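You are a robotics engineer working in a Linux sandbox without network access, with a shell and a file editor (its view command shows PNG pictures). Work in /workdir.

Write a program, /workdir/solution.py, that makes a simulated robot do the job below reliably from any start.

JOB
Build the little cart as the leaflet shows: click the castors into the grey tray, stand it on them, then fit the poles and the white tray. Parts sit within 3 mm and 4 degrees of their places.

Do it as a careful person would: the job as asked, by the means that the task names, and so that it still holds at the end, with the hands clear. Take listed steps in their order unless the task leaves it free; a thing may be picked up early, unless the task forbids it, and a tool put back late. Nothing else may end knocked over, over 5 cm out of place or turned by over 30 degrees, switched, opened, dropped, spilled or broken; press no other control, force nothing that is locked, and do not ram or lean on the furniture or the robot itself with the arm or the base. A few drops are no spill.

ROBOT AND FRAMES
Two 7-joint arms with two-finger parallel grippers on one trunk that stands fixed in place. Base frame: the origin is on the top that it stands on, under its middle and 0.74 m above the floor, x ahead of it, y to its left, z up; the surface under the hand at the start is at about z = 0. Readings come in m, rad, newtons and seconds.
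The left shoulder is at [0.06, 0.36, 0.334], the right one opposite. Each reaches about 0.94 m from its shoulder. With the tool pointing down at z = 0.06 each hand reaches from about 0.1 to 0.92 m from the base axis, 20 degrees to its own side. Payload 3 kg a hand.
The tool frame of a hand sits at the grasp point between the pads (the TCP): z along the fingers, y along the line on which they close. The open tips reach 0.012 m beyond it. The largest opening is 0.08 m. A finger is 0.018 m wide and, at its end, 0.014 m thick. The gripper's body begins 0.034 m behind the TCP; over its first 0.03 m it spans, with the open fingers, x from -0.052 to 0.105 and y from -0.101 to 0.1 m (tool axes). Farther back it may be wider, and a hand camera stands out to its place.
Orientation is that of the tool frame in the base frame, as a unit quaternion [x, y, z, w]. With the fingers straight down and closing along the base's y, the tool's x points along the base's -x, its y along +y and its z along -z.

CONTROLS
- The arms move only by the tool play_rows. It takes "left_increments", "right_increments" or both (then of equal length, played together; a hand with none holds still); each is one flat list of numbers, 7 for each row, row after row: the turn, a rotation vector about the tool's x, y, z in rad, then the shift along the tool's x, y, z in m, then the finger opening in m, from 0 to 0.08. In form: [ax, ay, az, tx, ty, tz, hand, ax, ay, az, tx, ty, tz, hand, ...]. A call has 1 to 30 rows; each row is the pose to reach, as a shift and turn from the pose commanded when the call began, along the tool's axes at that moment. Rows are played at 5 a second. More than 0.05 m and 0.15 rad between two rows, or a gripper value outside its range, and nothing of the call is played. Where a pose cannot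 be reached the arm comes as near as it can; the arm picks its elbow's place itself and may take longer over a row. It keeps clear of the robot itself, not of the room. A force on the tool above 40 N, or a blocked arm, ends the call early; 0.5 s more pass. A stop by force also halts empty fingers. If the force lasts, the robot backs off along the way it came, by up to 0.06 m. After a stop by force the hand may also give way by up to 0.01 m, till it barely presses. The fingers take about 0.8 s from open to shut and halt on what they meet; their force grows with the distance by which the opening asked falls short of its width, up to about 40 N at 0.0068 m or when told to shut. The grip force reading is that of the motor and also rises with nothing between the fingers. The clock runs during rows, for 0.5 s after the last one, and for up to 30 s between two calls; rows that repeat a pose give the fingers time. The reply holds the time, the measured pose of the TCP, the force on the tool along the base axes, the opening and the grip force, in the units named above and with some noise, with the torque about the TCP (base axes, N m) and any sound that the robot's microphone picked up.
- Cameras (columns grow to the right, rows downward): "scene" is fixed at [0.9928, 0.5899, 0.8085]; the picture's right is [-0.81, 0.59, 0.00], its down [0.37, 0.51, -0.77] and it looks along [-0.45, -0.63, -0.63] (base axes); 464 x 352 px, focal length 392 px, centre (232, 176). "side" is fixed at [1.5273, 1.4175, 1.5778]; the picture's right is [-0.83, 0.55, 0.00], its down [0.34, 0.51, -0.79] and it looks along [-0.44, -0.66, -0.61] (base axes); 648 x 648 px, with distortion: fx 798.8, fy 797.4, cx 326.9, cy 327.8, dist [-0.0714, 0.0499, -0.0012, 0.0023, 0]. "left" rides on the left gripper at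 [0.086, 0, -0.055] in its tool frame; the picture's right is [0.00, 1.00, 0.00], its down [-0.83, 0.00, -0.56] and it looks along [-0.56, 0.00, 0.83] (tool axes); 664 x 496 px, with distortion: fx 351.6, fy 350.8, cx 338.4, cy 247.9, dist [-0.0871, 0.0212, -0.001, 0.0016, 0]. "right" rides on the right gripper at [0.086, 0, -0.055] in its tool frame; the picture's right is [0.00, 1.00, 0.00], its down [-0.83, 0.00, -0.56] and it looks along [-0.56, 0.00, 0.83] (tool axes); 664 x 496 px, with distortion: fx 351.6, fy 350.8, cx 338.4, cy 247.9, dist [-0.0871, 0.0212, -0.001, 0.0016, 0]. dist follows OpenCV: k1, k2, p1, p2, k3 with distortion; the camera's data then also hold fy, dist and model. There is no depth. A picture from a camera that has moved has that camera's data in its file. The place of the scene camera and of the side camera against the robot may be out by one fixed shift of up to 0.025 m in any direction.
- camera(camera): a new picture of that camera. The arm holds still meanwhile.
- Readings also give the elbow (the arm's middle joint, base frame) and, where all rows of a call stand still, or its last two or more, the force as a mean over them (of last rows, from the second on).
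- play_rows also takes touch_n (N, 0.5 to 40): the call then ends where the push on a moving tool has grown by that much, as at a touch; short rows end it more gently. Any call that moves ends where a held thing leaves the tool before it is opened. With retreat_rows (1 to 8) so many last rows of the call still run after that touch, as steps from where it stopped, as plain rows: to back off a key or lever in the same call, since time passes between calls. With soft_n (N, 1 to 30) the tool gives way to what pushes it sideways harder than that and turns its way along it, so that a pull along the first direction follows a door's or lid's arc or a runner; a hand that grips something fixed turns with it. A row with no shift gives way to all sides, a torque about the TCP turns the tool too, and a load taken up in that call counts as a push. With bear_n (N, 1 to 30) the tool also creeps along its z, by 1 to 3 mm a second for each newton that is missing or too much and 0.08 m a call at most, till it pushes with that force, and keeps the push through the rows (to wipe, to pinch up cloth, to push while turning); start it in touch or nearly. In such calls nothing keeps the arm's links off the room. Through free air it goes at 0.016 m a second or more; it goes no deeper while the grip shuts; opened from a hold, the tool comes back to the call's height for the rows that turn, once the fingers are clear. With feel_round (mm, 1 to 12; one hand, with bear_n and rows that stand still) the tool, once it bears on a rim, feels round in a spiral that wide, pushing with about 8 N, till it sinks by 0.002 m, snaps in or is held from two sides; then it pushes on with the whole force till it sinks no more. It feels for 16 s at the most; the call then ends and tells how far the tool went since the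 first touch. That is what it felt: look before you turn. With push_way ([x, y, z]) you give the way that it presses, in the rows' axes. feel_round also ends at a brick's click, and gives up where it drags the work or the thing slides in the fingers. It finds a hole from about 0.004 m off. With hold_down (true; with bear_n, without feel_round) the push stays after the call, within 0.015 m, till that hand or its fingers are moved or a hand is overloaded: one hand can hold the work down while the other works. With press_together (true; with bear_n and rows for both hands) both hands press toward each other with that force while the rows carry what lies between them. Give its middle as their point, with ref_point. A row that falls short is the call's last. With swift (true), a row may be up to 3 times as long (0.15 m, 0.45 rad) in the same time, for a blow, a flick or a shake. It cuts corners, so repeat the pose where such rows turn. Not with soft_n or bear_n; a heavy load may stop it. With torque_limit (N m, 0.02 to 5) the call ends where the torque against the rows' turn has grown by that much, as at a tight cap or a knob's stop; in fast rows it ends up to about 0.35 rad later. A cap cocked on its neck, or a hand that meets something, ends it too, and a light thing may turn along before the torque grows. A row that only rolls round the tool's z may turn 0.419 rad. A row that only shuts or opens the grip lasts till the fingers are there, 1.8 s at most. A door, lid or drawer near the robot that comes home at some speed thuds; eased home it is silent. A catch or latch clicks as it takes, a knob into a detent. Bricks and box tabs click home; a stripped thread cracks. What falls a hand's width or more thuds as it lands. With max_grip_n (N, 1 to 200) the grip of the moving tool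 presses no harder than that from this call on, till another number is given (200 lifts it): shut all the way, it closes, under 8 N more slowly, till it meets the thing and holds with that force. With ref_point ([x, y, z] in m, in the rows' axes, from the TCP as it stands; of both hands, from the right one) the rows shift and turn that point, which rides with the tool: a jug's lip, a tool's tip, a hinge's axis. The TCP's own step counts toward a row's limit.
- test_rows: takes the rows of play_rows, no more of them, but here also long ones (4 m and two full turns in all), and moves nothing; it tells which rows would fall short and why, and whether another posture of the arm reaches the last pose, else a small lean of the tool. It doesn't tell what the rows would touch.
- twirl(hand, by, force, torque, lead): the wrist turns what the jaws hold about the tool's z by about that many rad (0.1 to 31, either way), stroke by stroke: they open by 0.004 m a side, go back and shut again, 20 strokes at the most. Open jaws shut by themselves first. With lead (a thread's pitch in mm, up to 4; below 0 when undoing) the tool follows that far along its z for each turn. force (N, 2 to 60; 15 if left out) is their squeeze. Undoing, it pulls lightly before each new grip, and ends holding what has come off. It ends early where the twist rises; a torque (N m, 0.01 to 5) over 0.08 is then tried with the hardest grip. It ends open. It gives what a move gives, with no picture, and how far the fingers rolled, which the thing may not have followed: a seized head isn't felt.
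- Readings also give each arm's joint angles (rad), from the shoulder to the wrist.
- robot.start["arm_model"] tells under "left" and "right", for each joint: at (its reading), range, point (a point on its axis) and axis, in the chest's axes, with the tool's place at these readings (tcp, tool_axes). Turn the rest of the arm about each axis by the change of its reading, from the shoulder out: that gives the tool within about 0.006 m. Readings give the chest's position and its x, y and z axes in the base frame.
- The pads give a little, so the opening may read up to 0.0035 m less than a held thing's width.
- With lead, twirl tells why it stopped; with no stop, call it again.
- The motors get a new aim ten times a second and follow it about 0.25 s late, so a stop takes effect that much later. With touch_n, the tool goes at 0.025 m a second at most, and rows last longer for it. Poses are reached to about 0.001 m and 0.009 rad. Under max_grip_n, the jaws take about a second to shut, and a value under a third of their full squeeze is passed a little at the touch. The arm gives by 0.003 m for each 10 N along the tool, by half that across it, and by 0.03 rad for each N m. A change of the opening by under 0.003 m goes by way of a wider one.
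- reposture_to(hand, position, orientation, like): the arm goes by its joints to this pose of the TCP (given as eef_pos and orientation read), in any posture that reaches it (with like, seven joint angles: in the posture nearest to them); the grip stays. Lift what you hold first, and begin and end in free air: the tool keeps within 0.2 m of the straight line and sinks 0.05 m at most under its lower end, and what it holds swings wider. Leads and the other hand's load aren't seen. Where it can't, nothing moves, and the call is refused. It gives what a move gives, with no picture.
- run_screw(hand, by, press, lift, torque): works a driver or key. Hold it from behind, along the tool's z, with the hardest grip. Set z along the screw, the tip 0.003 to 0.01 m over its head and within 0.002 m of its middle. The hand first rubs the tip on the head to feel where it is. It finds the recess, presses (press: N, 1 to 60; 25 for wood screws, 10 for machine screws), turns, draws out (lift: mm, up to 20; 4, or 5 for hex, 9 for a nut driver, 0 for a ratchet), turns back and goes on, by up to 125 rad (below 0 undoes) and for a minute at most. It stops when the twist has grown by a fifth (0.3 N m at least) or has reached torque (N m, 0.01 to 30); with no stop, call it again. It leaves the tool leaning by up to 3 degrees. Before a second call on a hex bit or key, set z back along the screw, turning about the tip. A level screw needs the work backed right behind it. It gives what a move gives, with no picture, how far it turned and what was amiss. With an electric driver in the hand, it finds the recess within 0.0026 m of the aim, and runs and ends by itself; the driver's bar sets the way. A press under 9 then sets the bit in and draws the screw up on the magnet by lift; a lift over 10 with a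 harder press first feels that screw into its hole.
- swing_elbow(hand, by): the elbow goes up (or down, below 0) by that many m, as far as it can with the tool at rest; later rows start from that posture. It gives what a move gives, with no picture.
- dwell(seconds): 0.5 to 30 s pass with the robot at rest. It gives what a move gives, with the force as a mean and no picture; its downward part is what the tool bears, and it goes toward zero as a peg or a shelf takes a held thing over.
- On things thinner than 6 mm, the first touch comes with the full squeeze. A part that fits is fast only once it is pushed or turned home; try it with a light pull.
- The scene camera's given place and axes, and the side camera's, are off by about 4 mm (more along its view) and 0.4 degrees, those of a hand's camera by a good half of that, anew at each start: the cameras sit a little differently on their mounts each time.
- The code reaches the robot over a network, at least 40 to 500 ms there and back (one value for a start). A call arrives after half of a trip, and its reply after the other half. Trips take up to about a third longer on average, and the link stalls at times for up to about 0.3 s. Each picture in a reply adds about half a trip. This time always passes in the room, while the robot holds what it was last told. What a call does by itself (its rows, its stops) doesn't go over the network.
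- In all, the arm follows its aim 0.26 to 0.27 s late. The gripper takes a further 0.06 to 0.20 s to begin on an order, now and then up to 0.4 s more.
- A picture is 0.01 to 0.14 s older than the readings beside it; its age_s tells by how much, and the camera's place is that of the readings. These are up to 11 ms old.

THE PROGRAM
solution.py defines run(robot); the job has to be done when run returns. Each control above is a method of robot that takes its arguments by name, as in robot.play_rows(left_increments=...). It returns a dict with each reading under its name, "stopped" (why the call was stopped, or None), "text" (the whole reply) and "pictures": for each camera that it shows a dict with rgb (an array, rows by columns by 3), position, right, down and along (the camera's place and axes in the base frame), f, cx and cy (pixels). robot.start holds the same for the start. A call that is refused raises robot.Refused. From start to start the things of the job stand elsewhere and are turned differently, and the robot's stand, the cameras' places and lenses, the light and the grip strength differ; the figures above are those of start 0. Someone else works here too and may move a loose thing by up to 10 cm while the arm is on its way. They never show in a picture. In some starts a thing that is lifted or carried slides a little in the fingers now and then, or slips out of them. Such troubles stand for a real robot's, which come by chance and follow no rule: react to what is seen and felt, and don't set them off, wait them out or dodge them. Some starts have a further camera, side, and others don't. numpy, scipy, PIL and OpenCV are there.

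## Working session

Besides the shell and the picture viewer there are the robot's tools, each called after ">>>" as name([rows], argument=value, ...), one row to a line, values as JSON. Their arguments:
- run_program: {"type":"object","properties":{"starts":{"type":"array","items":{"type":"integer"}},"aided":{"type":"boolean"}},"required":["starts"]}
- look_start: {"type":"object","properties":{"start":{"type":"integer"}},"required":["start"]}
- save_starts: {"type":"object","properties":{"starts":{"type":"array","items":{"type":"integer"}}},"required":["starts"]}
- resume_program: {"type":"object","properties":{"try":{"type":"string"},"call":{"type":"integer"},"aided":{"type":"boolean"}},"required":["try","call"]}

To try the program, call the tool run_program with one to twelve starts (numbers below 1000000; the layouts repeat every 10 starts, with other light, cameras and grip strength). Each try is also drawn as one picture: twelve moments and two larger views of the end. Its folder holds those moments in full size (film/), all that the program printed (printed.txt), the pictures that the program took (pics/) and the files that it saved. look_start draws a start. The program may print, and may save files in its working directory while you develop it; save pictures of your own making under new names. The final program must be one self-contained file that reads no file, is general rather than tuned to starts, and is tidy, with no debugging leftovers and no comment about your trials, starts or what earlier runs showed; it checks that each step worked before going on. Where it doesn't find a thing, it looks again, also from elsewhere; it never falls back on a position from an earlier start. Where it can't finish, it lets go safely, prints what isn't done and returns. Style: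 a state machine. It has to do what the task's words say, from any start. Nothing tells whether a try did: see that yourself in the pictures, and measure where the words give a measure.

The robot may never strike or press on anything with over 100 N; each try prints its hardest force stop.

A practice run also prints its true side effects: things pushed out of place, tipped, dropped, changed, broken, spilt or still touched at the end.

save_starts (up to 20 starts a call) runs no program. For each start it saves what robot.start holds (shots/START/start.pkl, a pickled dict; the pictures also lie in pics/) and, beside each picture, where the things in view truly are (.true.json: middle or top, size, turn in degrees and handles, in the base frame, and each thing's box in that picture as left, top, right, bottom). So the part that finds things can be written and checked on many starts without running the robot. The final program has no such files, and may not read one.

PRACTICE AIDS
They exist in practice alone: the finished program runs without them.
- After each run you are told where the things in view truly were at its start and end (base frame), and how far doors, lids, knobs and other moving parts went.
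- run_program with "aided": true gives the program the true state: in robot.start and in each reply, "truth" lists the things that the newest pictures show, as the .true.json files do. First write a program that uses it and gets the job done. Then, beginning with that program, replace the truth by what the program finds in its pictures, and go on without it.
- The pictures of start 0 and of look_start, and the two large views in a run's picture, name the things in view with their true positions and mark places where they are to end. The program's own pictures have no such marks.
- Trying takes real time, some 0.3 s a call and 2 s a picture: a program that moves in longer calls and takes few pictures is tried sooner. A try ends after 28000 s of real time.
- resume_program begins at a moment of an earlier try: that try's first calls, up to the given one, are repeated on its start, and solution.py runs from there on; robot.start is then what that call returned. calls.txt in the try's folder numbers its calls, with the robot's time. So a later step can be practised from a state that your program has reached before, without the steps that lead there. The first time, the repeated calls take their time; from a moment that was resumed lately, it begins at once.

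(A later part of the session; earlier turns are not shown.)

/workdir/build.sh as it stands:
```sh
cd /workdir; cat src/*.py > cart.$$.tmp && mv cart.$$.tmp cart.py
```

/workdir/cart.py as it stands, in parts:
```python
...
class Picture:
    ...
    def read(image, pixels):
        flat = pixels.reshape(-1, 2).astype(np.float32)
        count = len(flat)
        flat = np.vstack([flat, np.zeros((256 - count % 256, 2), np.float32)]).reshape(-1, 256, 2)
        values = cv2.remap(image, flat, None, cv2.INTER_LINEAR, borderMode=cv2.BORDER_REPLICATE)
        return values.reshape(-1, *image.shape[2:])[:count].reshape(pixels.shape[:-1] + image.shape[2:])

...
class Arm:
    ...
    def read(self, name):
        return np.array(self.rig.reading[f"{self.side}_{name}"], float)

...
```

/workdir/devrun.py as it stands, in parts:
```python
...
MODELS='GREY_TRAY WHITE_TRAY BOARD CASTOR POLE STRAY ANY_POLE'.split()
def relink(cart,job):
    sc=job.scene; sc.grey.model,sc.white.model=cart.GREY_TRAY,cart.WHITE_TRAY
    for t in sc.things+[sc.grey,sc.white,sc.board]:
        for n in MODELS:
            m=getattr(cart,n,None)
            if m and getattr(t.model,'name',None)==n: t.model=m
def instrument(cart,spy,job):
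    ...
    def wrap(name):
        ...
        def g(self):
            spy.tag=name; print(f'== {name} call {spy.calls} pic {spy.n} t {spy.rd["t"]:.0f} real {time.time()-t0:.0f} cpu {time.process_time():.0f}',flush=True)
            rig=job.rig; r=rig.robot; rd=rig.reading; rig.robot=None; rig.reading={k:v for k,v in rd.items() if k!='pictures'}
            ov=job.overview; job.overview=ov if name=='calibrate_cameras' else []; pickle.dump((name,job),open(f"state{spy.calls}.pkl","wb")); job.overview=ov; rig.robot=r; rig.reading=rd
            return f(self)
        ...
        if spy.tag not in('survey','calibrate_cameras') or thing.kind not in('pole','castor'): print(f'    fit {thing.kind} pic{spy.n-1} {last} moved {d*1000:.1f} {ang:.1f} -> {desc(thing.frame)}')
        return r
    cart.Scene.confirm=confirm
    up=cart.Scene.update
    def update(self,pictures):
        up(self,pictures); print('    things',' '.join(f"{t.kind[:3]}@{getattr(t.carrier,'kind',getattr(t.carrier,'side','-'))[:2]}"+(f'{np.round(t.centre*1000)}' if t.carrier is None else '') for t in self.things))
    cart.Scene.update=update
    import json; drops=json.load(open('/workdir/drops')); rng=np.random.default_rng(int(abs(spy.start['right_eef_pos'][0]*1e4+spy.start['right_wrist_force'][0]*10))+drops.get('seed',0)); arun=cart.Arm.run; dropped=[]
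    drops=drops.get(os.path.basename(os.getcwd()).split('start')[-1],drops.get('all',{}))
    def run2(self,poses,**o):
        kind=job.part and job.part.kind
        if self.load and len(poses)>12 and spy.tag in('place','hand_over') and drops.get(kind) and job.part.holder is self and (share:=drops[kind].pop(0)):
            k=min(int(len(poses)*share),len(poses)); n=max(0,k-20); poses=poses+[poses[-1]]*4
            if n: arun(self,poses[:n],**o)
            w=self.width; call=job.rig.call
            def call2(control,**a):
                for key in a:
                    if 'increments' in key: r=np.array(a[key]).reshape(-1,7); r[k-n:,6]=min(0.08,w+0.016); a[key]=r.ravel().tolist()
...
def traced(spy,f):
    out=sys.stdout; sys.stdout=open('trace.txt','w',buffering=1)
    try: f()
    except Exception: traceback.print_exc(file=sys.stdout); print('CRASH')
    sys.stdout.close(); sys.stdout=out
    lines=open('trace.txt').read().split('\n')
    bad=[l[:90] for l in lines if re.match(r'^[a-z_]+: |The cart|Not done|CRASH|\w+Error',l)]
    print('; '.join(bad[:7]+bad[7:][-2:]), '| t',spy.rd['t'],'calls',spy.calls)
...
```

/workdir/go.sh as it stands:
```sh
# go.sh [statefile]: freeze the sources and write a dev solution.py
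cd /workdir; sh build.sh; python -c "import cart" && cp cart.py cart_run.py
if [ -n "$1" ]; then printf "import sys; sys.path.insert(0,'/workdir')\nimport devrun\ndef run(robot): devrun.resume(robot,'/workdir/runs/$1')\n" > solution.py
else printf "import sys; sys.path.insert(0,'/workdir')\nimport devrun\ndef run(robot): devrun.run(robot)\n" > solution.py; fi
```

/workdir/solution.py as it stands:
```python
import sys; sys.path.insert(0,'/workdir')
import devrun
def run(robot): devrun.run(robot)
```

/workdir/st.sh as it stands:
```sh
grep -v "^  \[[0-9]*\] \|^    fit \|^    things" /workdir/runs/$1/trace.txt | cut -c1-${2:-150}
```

View /workdir/v/a.png

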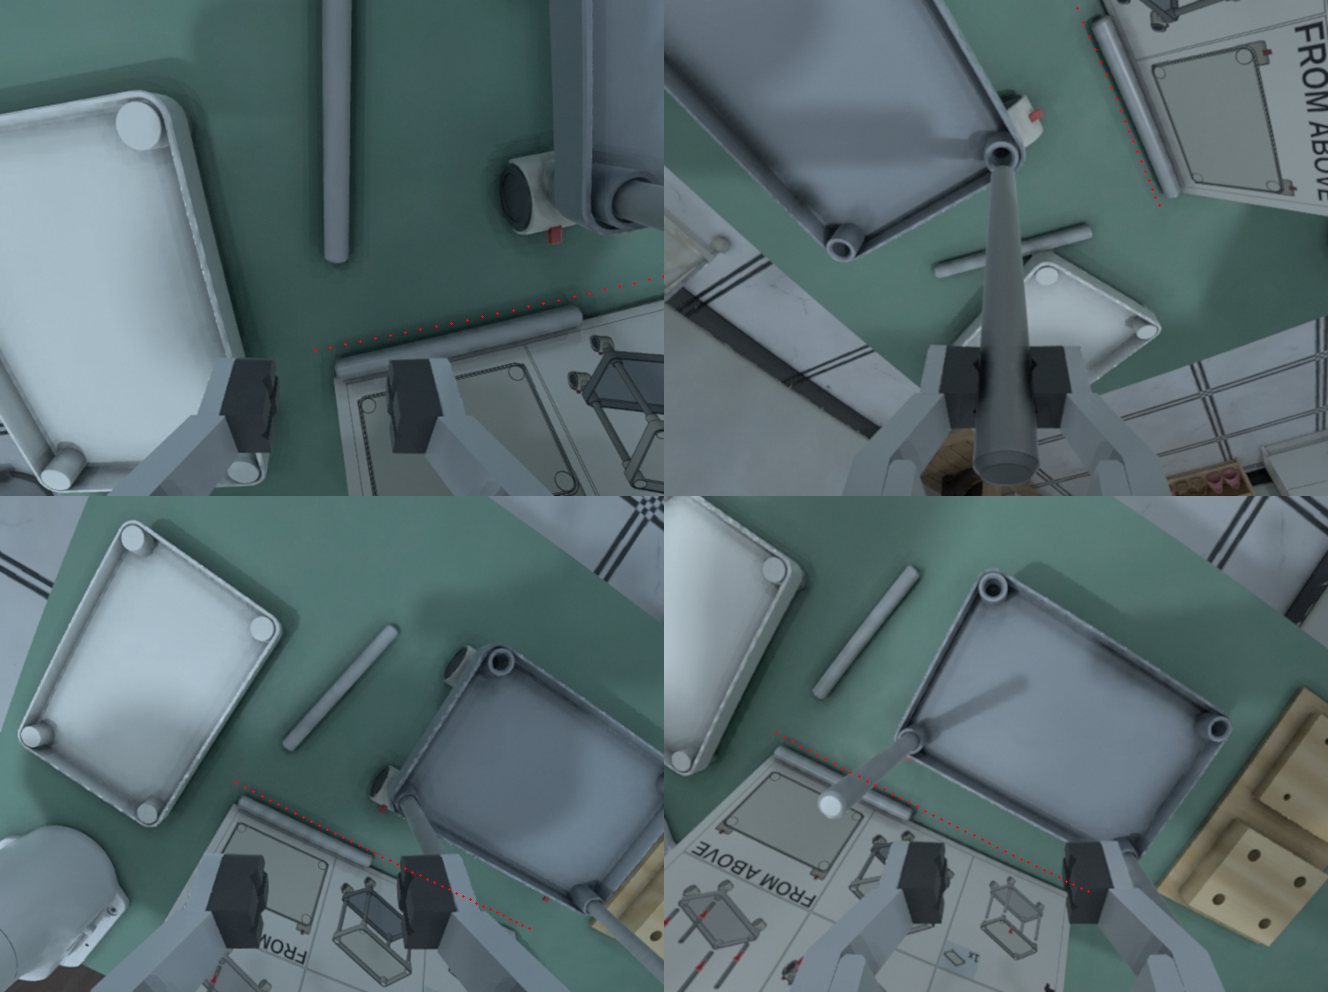

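```bash
cd /workdir; python - <<'E'
s=open('devrun.py').read()
s=s.replace("""            spy.tag=name; print(""","""            if name==spy.until: raise Until()
            spy.tag=name; print(""")
s=s.replace("def relink(","class Until(Exception): pass\ndef relink(")
s=s.replace("""drops.get('all',{}))
""","""drops.get('all',{})); spy.until=drops.get('until')
""")
s=s.replace("    except Exception: traceback","    except Until: print('finish: stopped on purpose')\n    except Exception: traceback")
open('devrun.py','w').write(s)
E
cat > drops <<'E'
{"2":{"castor":[0.75,0,0,0.9,0,0,0.55,0,0,0.65],"until":"fetch_grey_tray"},"4":{"castor":[0.45,0,0,0.6,0,0,0.35,0,0,0.8],"until":"fetch_grey_tray"},
"13":{"castor":[0.6,0,0,0.85,0,0,0.7,0,0,0.95],"until":"fetch_grey_tray"},"16":{"castor":[0.85,0,0,0.5,0,0,0.95,0,0,0.7],"until":"fetch_grey_tray"}}
E
sh go.sh
```

```text
(no output)
```

>>> run_program(starts=[2,4,13,16])

```text
start 2: the program ran to its end; ended at 351 s after 114 calls; force stops 0; side effects: tr castor1 is still touched; picture: runs/034_start2/film.png
truly, at the start (base frame, m): grey cart tray middle [0.483, -0.058, 0.021], turned 84.0 degrees; cart pole middle [0.465, -0.443, 0.099], turned 0.0 degrees; cart pole middle [0.465, -0.363, 0.099], turned 0.0 degrees; cart pole middle [0.395, -0.443, 0.099], turned 0.0 degrees; cart pole middle [0.395, -0.363, 0.099], turned 0.0 degrees; white cart tray middle [0.567, 0.244, 0.021], turned 4.0 degrees; castor middle [0.615, -0.443, 0.043], turned 90.0 degrees; castor middle [0.615, -0.363, 0.043], turned 90.0 degrees; castor middle [0.535, -0.443, 0.043], turned 90.0 degrees; castor middle [0.535, -0.363, 0.043], turned 90.0 degrees; cart parts board middle [0.51, -0.403, 0.02], turned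 90.0 degrees
truly, at the end (base frame, m): grey cart tray middle [0.483, -0.059, 0.021], turned 84.0 degrees; cart pole middle [0.465, -0.443, 0.099], turned 0.0 degrees; cart pole middle [0.465, -0.363, 0.099], turned 0.0 degrees; cart pole middle [0.395, -0.443, 0.099], turned 0.0 degrees; cart pole middle [0.395, -0.363, 0.099], turned 0.0 degrees; white cart tray middle [0.567, 0.244, 0.021], turned 4.0 degrees; castor middle [0.382, -0.172, 0.06], turned 85.0 degrees; castor middle [0.578, -0.562, 0.018], turned 20.0 degrees; castor middle [0.408, 0.073, 0.06], turned 84.0 degrees; castor middle [0.538, -0.188, 0.06], turned 84.0 degrees; cart parts board middle [0.51, -0.403, 0.02], turned 90.0 degrees
place: dropped on purpose; place: dropped on purpose; survey: the right arm has no clear way to its side; survey: the right arm has no clear way to its side; survey: the right arm has no clear way to its side; survey: the right arm has no clear way to its side; survey: the right arm has no clear way to its side; survey: the right arm has no clear way to its side; Not done: clicking in the castors, standing the grey tray on its castors, fitting the pole | t 351.1 calls 114

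start 4: the program ran to its end; ended at 351 s after 131 calls; force stops 0; side effects: none; picture: runs/034_start4/film.png
truly, at the start (base frame, m): grey cart tray middle [0.468, -0.078, 0.021], turned 91.0 degrees; cart pole middle [0.465, -0.443, 0.099], turned 0.0 degrees; cart pole middle [0.465, -0.363, 0.099], turned 0.0 degrees; cart pole middle [0.395, -0.443, 0.099], turned 0.0 degrees; cart pole middle [0.395, -0.363, 0.099], turned 0.0 degrees; white cart tray middle [0.512, 0.326, 0.021], turned 25.0 degrees; castor middle [0.615, -0.443, 0.043], turned 90.0 degrees; castor middle [0.615, -0.363, 0.043], turned 90.0 degrees; castor middle [0.535, -0.443, 0.043], turned 90.0 degrees; castor middle [0.535, -0.363, 0.043], turned 90.0 degrees; cart parts board middle [0.51, -0.403, 0.02], turned 90.0 degrees; cart leaflet middle [0.201, -0.009, 0.133], turned 91.0 degrees
truly, at the end (base frame, m): grey cart tray middle [0.471, -0.076, 0.021], turned 90.0 degrees; cart pole middle [0.465, -0.443, 0.099], turned 0.0 degrees; cart pole middle [0.465, -0.363, 0.099], turned 0.0 degrees; cart pole middle [0.395, -0.443, 0.099], turned 0.0 degrees; cart pole middle [0.395, -0.363, 0.099], turned 0.0 degrees; white cart tray middle [0.512, 0.326, 0.021], turned 25.0 degrees; castor middle [0.539, -0.199, 0.06], turned 90.0 degrees; castor middle [0.383, -0.199, 0.06], turned 90.0 degrees; castor middle [0.383, 0.047, 0.06], turned 90.0 degrees; castor middle [0.539, 0.047, 0.06], turned 90.0 degrees; cart leaflet middle [0.201, -0.009, 0.133], turned 91.0 degrees
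place: dropped on purpose; finish: stopped on purpose | t 350.7 calls 131

start 13: the program ran to its end; ended at 1124 s after 440 calls; force stops 0; side effects: none; picture: runs/034_start13/film.png
truly, at the start (base frame, m): grey cart tray middle [0.489, -0.087, 0.021], turned 90.0 degrees; cart pole middle [0.465, -0.443, 0.099], turned 0.0 degrees; cart pole middle [0.465, -0.363, 0.099], turned 0.0 degrees; cart pole middle [0.395, -0.443, 0.099], turned 0.0 degrees; cart pole middle [0.395, -0.363, 0.099], turned 0.0 degrees; white cart tray middle [0.531, 0.264, 0.021], turned 124.0 degrees; castor middle [0.615, -0.443, 0.043], turned 90.0 degrees; castor middle [0.328, -0.358, 0.016], turned -99.0 degrees; castor middle [0.535, -0.443, 0.043], turned 90.0 degrees; castor middle [0.547, -0.617, 0.021], turned -146.0 degrees; cart parts board middle [0.51, -0.403, 0.02], turned 90.0 degrees
truly, at the end (base frame, m): grey cart tray middle [0.489, -0.087, 0.021], turned 90.0 degrees; cart pole middle [0.465, -0.443, 0.099], turned 0.0 degrees; cart pole middle [0.465, -0.363, 0.099], turned 0.0 degrees; cart pole middle [0.395, -0.443, 0.099], turned 0.0 degrees; cart pole middle [0.395, -0.363, 0.099], turned 0.0 degrees; white cart tray middle [0.531, 0.264, 0.021], turned 124.0 degrees; castor middle [0.464, -0.265, 0.018], turned -2.0 degrees; castor middle [0.525, -0.255, 0.018], turned -131.0 degrees; castor middle [0.401, -0.211, 0.06], turned 90.0 degrees; castor middle [0.557, -0.211, 0.06], turned 92.0 degrees; cart parts board middle [0.51, -0.403, 0.02], turned 90.0 degrees
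place: dropped on purpose; place: dropped on purpose; fetch_castor: the castor is not where it was; left_eef_pos: [0.5071, -0.1658, 0.239]; left_orientation: [0.514, 0.804, -0.161, 0.253]; left_wrist_force: [-0.3, 0.8, 0.2]; left_torque: [-0.01, -0.01, -0.03]; fetch_castor: no further castor is found; Not done: clicking in the castors, standing the grey tray on its castors, fitting the pole | t 1124.3 calls 440

start 16: the program ran to its end; ended at 633 s after 267 calls; force stops 0; side effects: none; picture: runs/034_start16/film.png
truly, at the start (base frame, m): grey cart tray middle [0.5, -0.093, 0.021], turned 90.0 degrees; cart pole middle [0.465, -0.443, 0.099], turned 0.0 degrees; cart pole middle [0.465, -0.363, 0.099], turned 0.0 degrees; cart pole middle [0.395, -0.443, 0.099], turned 0.0 degrees; cart pole middle [0.395, -0.363, 0.099], turned 0.0 degrees; white cart tray middle [0.446, 0.237, 0.021], turned 9.0 degrees; castor middle [0.615, -0.443, 0.043], turned 90.0 degrees; castor middle [0.615, -0.363, 0.043], turned 90.0 degrees; castor middle [0.365, -0.616, 0.021], turned 133.0 degrees; castor middle [0.535, -0.363, 0.043], turned 90.0 degrees; cart parts board middle [0.51, -0.403, 0.02], turned 90.0 degrees; cart leaflet middle [0.17, -0.046, 0.133], turned 90.0 degrees
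truly, at the end (base frame, m): grey cart tray middle [0.5, -0.092, 0.021], turned 90.0 degrees; cart pole middle [0.465, -0.443, 0.099], turned 0.0 degrees; cart pole middle [0.465, -0.363, 0.099], turned 0.0 degrees; cart pole middle [0.395, -0.443, 0.099], turned 0.0 degrees; cart pole middle [0.395, -0.363, 0.099], turned 0.0 degrees; white cart tray middle [0.446, 0.237, 0.021], turned 9.0 degrees; castor middle [0.567, -0.215, 0.06], turned 90.0 degrees; castor middle [0.411, -0.214, 0.06], turned 90.0 degrees; castor middle [0.569, 0.031, 0.06], turned 88.0 degrees; castor middle [0.413, 0.032, 0.06], turned 89.0 degrees; cart leaflet middle [0.17, -0.046, 0.133], turned 90.0 degrees
place: dropped on purpose; place: dropped on purpose; finish: stopped on purpose | t 633.5 calls 267
```

```bash
cd /workdir; sh st.sh 034_start2 200 | grep -v "^  miss\|^  high" | sed -n '/DROPPED/,$p' | head -50; echo; sh st.sh 034_start13 200 | grep -v "^== recover\|^== survey\|^  miss\|^  high" | sed -n '/DROPPED/,$p' | head -90
```

```text
  DROPPED castor [ 0.3851 -0.1703  0.1081] 0.0003
place: dropped on purpose
== recover call 42 pic 16 t 139 real 203 cpu 38
== survey call 42 pic 16 t 139 real 203 cpu 38
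== fetch_castor call 52 pic 20 t 164 real 237 cpu 46
plan right castor [ 0.6155 -0.4427  0.0513] tilts 0 0 (0.056, 0.036, 0.0, False) [ 0.3825 -0.1717  0.069 ]
== place call 60 pic 22 t 193 real 262 cpu 48
    hold 1 0.89 [-0.4 -0.2  0.6] 0.1
== fetch_castor call 67 pic 23 t 207 real 283 cpu 49
plan right castor [ 0.5351 -0.3634  0.0513] tilts 1 0 (0.056, 0.036, 0.3, False) [ 0.539  -0.1867  0.0691]
== place call 76 pic 25 t 233 real 314 cpu 51
    hold 1 0.84 [-1.3  0.   0.8] 0.7
== fetch_castor call 83 pic 26 t 246 real 336 cpu 52
plan right castor [ 0.5356 -0.4429  0.0514] tilts 10 10 (0.056, 0.036, 0.3, False) [0.406  0.0725 0.0697]
== place call 91 pic 28 t 265 real 361 cpu 54
    hold 1 0.85 [-1.4  0.   0.7] 0.5
== fetch_castor call 98 pic 29 t 281 real 388 cpu 55
stray [ 0.4408 -0.2625  0.0205] [ 0.4311 -0.2595  0.0207] [ 0.7981 -0.3858  0.4628] 0.5637346507449456
plan right castor [ 0.4311 -0.2595  0.0207] tilts 2 25 (np.float64(0.059), np.float64(0.0445327380973974), 6, True) [ 0.58   -0.55    0.0225]
== place call 110 pic 33 t 339 real 499 cpu 88
  DROPPED castor [ 0.5811 -0.55    0.052 ] 0.0
place: dropped on purpose
== recover call 114 pic 33 t 351 real 520 cpu 89
== survey call 114 pic 33 t 351 real 520 cpu 89
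survey: the right arm has no clear way to its side
== recover call 114 pic 33 t 351 real 520 cpu 90
== survey call 114 pic 33 t 351 real 520 cpu 90
survey: the right arm has no clear way to its side
== recover call 114 pic 33 t 351 real 521 cpu 91
== survey call 114 pic 33 t 351 real 521 cpu 91
survey: the right arm has no clear way to its side
== recover call 114 pic 33 t 351 real 522 cpu 92
== survey call 114 pic 33 t 351 real 522 cpu 92
survey: the right arm has no clear way to its side
== recover call 114 pic 33 t 351 real 523 cpu 93
== survey call 114 pic 33 t 351 real 523 cpu 93
survey: the right arm has no clear way to its side
== recover call 114 pic 33 t 351 real 524 cpu 93
== survey call 114 pic 33 t 351 real 524 cpu 93
survey: the right arm has no clear way to its side
== recover call 114 pic 33 t 351 real 525 cpu 94
== survey call 114 pic 33 t 351 real 525 cpu 94
survey: the right arm has no clear way to its side
== recover call 114 pic 33 t 351 real 526 cpu 95
== survey call 114 pic 33 t 351 real 526 cpu 95
survey: the right arm has no clear way to its side
== finish call 114 pic 33 t 351 real 527 cpu 96
Not done: clicking in the castors, standing the grey tray on its castors, fitting the poles, fitting the white tray.

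  DROPPED castor [ 0.4436 -0.214   0.0984] 0.0
place: dropped on purpose
== fetch_castor call 53 pic 20 t 146 real 216 cpu 38
plan right castor [ 0.5342 -0.4424  0.0513] tilts 9 10 (0.056, 0.036, 0.3, False) [ 0.4015 -0.2094  0.0687]
== place call 62 pic 22 t 178 real 244 cpu 41
    hold 1 0.88 [-0.1  0.2 -0.6] 0.4
== fetch_castor call 69 pic 23 t 192 real 263 cpu 42
stray [ 0.5411 -0.6091  0.0205] [ 0.5421 -0.6091  0.0199] [ 0.5557 -0.8279  0.0758] 0.8152984030847602
stray [ 0.47   -0.2616  0.0205] [ 0.4755 -0.2603  0.0193] [-0.871  -0.4855 -0.0749] 0.6618067623313141
stray [ 0.3292 -0.3577  0.0207] [ 0.3342 -0.3587  0.0226] [-0.6969  0.0939 -0.711 ] 0.8474359014930665
plan right castor [ 0.3342 -0.3587  0.0226] tilts 21 20 (np.float64(0.058), np.float64(0.04370017308525566), 6, True) [ 0.34   -0.55    0.0225]
== place call 102 pic 31 t 287 real 410 cpu 92
== lay_down call 115 pic 31 t 314 real 464 cpu 99
  laid [ 0.3401 -0.5496  0.0295] [ 0.002  -0.7044 -0.7098]
== fetch_castor call 131 pic 35 t 345 real 517 cpu 105
stray [ 0.5415 -0.6099  0.0205] [ 0.5421 -0.6093  0.0196] [ 0.5557 -0.8273  0.0828] 0.8094733338205747
stray [ 0.4698 -0.2615  0.0205] [ 0.4749 -0.2585  0.0183] [-0.8414 -0.526  -0.1238] 0.6964081119695431
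stray [ 0.3424 -0.5505  0.0205] [ 0.3453 -0.5477  0.0214] [ 0.0572 -0.7165 -0.6953] 0.8383927714145453
plan right castor [ 0.3453 -0.5477  0.0214] tilts 16 30 (0.056, 0.036, 0.3, False) [ 0.5575 -0.2095  0.0683]
== place call 152 pic 43 t 407 real 611 cpu 124
  DROPPED castor [ 0.5572 -0.2086  0.1045] 0.0001
place: dropped on purpose
== fetch_castor call 167 pic 47 t 444 real 662 cpu 129
stray [ 0.5419 -0.6098  0.0205] [ 0.5422 -0.6093  0.0193] [ 0.5536 -0.8288  0.0814] 0.8394911921218926
stray [ 0.519  -0.2552  0.0205] [ 0.519  -0.2552  0.0205] [0. 0. 1.] 0
stray [ 0.4663 -0.2604  0.0205] [ 0.4663 -0.2604  0.0205] [0. 0. 1.] 0
plan right castor [ 0.5422 -0.6093  0.0193] tilts 25 70 (0.044, 0.036, 3.0, False) [0.5565 0.0365 0.0686]
fetch_castor: the castor is not where it was
== fetch_castor call 192 pic 55 t 504 real 738 cpu 140
stray [ 0.5203 -0.2564  0.0205] [ 0.5203 -0.2564  0.0205] [0. 0. 1.] 0
stray [ 0.4937 -0.5976  0.0205] [ 0.4928 -0.5958  0.0195] [ 0.5206 -0.8323  0.1906] 0.744030674617861
stray [ 0.4668 -0.2603  0.0205] [ 0.4668 -0.2603  0.0205] [0. 0. 1.] 0
plan right castor [ 0.4928 -0.5958  0.0195] tilts 1 5 (0.056, 0.036, 0.3, False) [ 0.28   -0.55    0.0225]
== place call 232 pic 59 t 598 real 877 cpu 187
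== lay_down call 242 pic 59 t 614 real 906 cpu 189
  laid [ 0.2795 -0.5499  0.0205] [ 0.9959 -0.0024  0.0901]
== fetch_castor call 257 pic 63 t 641 real 941 cpu 193
stray [ 0.5203 -0.2562  0.0205] [ 0.5203 -0.2562  0.0205] [0. 0. 1.] 0
stray [ 0.4668 -0.2603  0.0205] [ 0.4668 -0.2603  0.0205] [0. 0. 1.] 0
stray [ 0.2825 -0.5481  0.0205] [ 0.2806 -0.5488  0.0191] [ 0.9963 -0.0049  0.086 ] 0.7391846401857538
plan right castor [ 0.2806 -0.5488  0.0191] tilts 25 70 (0.056, 0.036, 2.3, False) [ 0.6332 -0.4376  0.0511]
== place call 276 pic 66 t 687 real 996 cpu 204
    hold 1 0.7 [-0.   0.4  0.2] 3.6
    hold 4 0.69 [ 0.1  0.4 -0.5] 5.1
    hold 36 0.69 [ 0.1  0.4 -0.5] 5.1
  felt [-1.1 -1.7  1.4] False t: 716.4
left_eef_pos: [0.5071, -0.1658, 0.239]
left_orientation: [0.514, 0.804, -0.161, 0.253]
left_wrist_force: [-0.3, 0.8, 0.2]
left_mean force: [0.11, -0.01, -0.03]
left_torque: [-0.01, -0.01, -0.03]
left_grip_width: 0.08
left_finger_force: 0.0
left_joint angles: [0.302, 0.429, 0.565, 2.063, -0.
== fetch_castor call 287 pic 68 t 719 real 1059 cpu 212
plan right castor [ 0.6329 -0.4374  0.0519] tilts 0 0 (0.056, 0.036, 0.0, False) [0.4004 0.0358 0.0688]
== place call 296 pic 70 t 743 real 1089 cpu 214
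  DROPPED castor [ 0.4694 -0.019   0.1017] 0.0002
place: dropped on purpose
== fetch_castor call 308 pic 72 t 770 real 1126 cpu 216
stray [ 0.5179 -0.2543  0.0205] [ 0.5179 -0.2543  0.0205] [0. 0. 1.] 0
stray [ 0.4914 -0.0329  0.0491] [ 0.4735 -0.0418  0.0516] [ 0.8175 -0.5739  0.0477] 0.467388030556406
stray [ 0.4642 -0.2591  0.0205] [ 0.4642 -0.2591  0.0205] [0. 0. 1.] 0
fetch_castor: no further castor is found
== fetch_castor call 322 pic 78 t 808 real 1176 cpu 224
stray [ 0.5196 -0.2567  0.0205] [ 0.5196 -0.2567  0.0205] [0. 0. 1.] 0
stray [ 0.4668 -0.2604  0.0205] [ 0.4668 -0.2604  0.0205] [0. 0. 1.] 0
fetch_castor: no further castor is found
== fetch_castor call 332 pic 82 t 832 real 1207 cpu 229
stray [ 0.5193 -0.2551  0.0205] [ 0.5193 -0.2551  0.0205] [0. 0. 1.] 0
stray [ 0.4665 -0.261   0.0205] [ 0.4665 -0.261   0.0205] [0. 0. 1.] 0
fetch_castor: no further castor is found
== fetch_castor call 342 pic 86 t 856 real 1239 cpu 233
stray [ 0.5203 -0.2564  0.0205] [ 0.5203 -0.2564  0.0205] [0. 0. 1.] 0
stray [ 0.4666 -0.2603  0.0205] [ 0.4666 -0.2603  0.0205] [0. 0. 1.] 0
stray [ 0.4573 -0.0467  0.0487] [ 0.4744 -0.0428  0.0517] [ 0.8072 -0.576   0.1292] 0.5043020519787302
plan right castor [ 0.4744 -0.0428  0.0517] tilts 48 50 (0.044, 0.036, 1.0, False) [ 0.5575 -0.2094  0.0683]
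== place call 354 pic 90 t 892 real 1282 cpu 241
    hold 1 0.74 [ 0.2 -0.8  0.4] 3.1
    hold 4 0.74 [ 0.2 -0.8  0.4] 3.1
    hold 36 0.74 [ 0.2 -0.8  0.4] 3.1
== fetch_castor call 366 pic 93 t 932 real 1364 cpu 257
fetch_castor: no further castor is found
== fetch_castor call 377 pic 97 t 959 real 1396 cpu 262
stray [ 0.519  -0.2552  0.0205] [ 0.519  -0.2552  0.0205] [0. 0. 1.] 0
stray [ 0.4663 -0.2612  0.0205] [ 0.4663 -0.2612  0.0205] [0. 0. 1.] 0
fetch_castor: no further castor is found
== fetch_castor call 387 pic 101 t 982 real 1425 cpu 267
stray [ 0.5202 -0.2569  0.0205] [ 0.5202 -0.2569  0.0205] [0. 0. 1.] 0
stray [ 0.4669 -0.2607  0.0205] [ 0.4669 -0.2607  0.0205] [0. 0. 1.] 0
```

```bash
cd /workdir; for r in 034_start4 034_start16; do sh st.sh $r 200 | grep  "plan\|DROP\|stray\|laid\|^[a-z_]*: "; echo; done
```

```text
plan right castor [ 0.6166 -0.3635  0.052 ] tilts 9 10 (0.056, 0.036, 0.3, False) [ 0.382  -0.2011  0.0692]
plan right castor [ 0.6145 -0.4432  0.0517] tilts 0 0 (0.056, 0.036, 0.0, False) [ 0.538  -0.2009  0.0693]
plan right castor [ 0.535  -0.3631  0.0517] tilts 10 10 (0.056, 0.036, 0.3, False) [0.3807 0.0455 0.0699]
  DROPPED castor [ 0.4998 -0.0951  0.109 ] 0.0
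place: dropped on purpose
plan right castor [ 0.5349 -0.443   0.0517] tilts 10 10 (0.056, 0.036, 0.3, False) [0.3802 0.046  0.0693]
stray [ 0.6143 -0.0598  0.0205] [ 0.6095 -0.0611  0.0185] [ 0.9979  0.0567 -0.0301] 0.7371112303992989
plan right castor [ 0.6095 -0.0611  0.0185] tilts 18 70 (0.068, 0.0445, 4.0, False) [0.5353 0.0457 0.0695]
finish: stopped on purpose

plan right castor [ 0.6174 -0.363   0.0525] tilts 1 0 (0.056, 0.036, 0.0, False) [ 0.4144 -0.215   0.0688]
plan right castor [ 0.6167 -0.443   0.0525] tilts 1 0 (0.056, 0.036, 0.3, False) [ 0.5691 -0.2165  0.0698]
plan right castor [ 0.536  -0.3628  0.0522] tilts 10 10 (0.056, 0.036, 0.3, False) [0.414  0.0312 0.0704]
  DROPPED castor [0.4148 0.03   0.109 ] 0.0001
place: dropped on purpose
stray [ 0.3702 -0.6101  0.0205] [ 0.3718 -0.6096  0.0223] [-0.7322 -0.677   0.0741] 0.7690682832425907
stray [ 0.321  -0.0092  0.0205] [ 0.3208 -0.011   0.0205] [-0.9951  0.0682  0.0716] 0.7505178796183679
plan right castor [ 0.3208 -0.011   0.0205] tilts 44 50 (0.056, 0.036, 0.3, False) [ 0.6253 -0.3525  0.0523]
plan right castor [ 0.6255 -0.3529  0.0531] tilts 0 0 (0.056, 0.036, 0.0, False) [0.4132 0.0321 0.0693]
plan right castor [ 0.3718 -0.6096  0.0223] tilts 24 25 (0.056, 0.036, 0.3, False) [ 0.52   -0.55    0.0225]
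  DROPPED castor [ 0.3838 -0.597   0.2662] 0.0
place: dropped on purpose
stray [ 0.4431 -0.6258  0.0205] [ 0.4448 -0.6318  0.0217] [-0.4459  0.8906  0.0889] 0.7672807442972869
plan right castor [ 0.4448 -0.6318  0.0217] tilts 15 15 (0.056, 0.036, 0.3, False) [ 0.58   -0.55    0.0225]
  laid [ 0.5808 -0.5495  0.0208] [0.9961 0.0008 0.0878]
stray [ 0.5828 -0.5464  0.0205] [ 0.5835 -0.5491  0.0211] [ 0.998  -0.0063  0.0634] 0.877255971483805
plan right castor [ 0.5835 -0.5491  0.0211] tilts 34 60 (0.056, 0.036, 2.3, False) [0.5704 0.0322 0.0692]
finish: stopped on purpose
```

```bash
cd /workdir && ls && wc -l src/*.py && cat drops && cat go.sh build.sh
```

```text
__pycache__
build.sh
bundle.py
cart.py
cart_run.py
dev.py
devrig.py
devrun.py
drops
e1.py
e10.py
e2.py
e3.py
e4.py
e5.py
e6.py
e7.py
e8.py
e9.py
ed.py
exp_full.py
go.sh
heat.py
last.sh
lst.py
mont.py
off.py
pics
runs
setbacks
shots
sim.py
slips.py
solution.py
src
st.sh
start0
t1.py
t10.py
t11.py
t12.py
t13.py
t14.py
t15.py
t16.py
t17.py
t18.py
t19.py
t2.py
t20.py
t21.py
t22.py
t23.py
t24.py
t25.py
t26.py
t27.py
t28.py
t29.py
t3.py
t30.py
t31.py
t32.py
t33.py
t34.py
t35.py
t36.py
t37.py
t38.py
t39.py
t4.py
t40.py
t41.py
t42.py
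t43.py
t44.py
t45.py
t46.py
t47.py
t48.py
t49.py
t5.py
t50.py
t51.py
t52.py
t53.py
t54.py
t55.py
t56.py
t6.py
t7.py
t8.py
t9.py
tr.sh
v
   224 src/a_geometry.py
   211 src/b_models.py
   234 src/c_pictures.py
   331 src/d_search.py
   369 src/e_arms.py
   297 src/f_scene.py
   301 src/g_planning.py
   539 src/h_job.py
  2506 total
{"2":{"castor":[0.75,0,0,0.9,0,0,0.55,0,0,0.65],"until":"fetch_grey_tray"},"4":{"castor":[0.45,0,0,0.6,0,0,0.35,0,0,0.8],"until":"fetch_grey_tray"},
"13":{"castor":[0.6,0,0,0.85,0,0,0.7,0,0,0.95],"until":"fetch_grey_tray"},"16":{"castor":[0.85,0,0,0.5,0,0,0.95,0,0,0.7],"until":"fetch_grey_tray"}}
# go.sh [statefile]: freeze the sources and write a dev solution.py
cd /workdir; sh build.sh; python -c "import cart" && cp cart.py cart_run.py
if [ -n "$1" ]; then printf "import sys; sys.path.insert(0,'/workdir')\nimport devrun\ndef run(robot): devrun.resume(robot,'/workdir/runs/$1')\n" > solution.py
else printf "import sys; sys.path.insert(0,'/workdir')\nimport devrun\ndef run(robot): devrun.run(robot)\n" > solution.py; fi
cd /workdir; cat src/*.py > cart.$$.tmp && mv cart.$$.tmp cart.py
```

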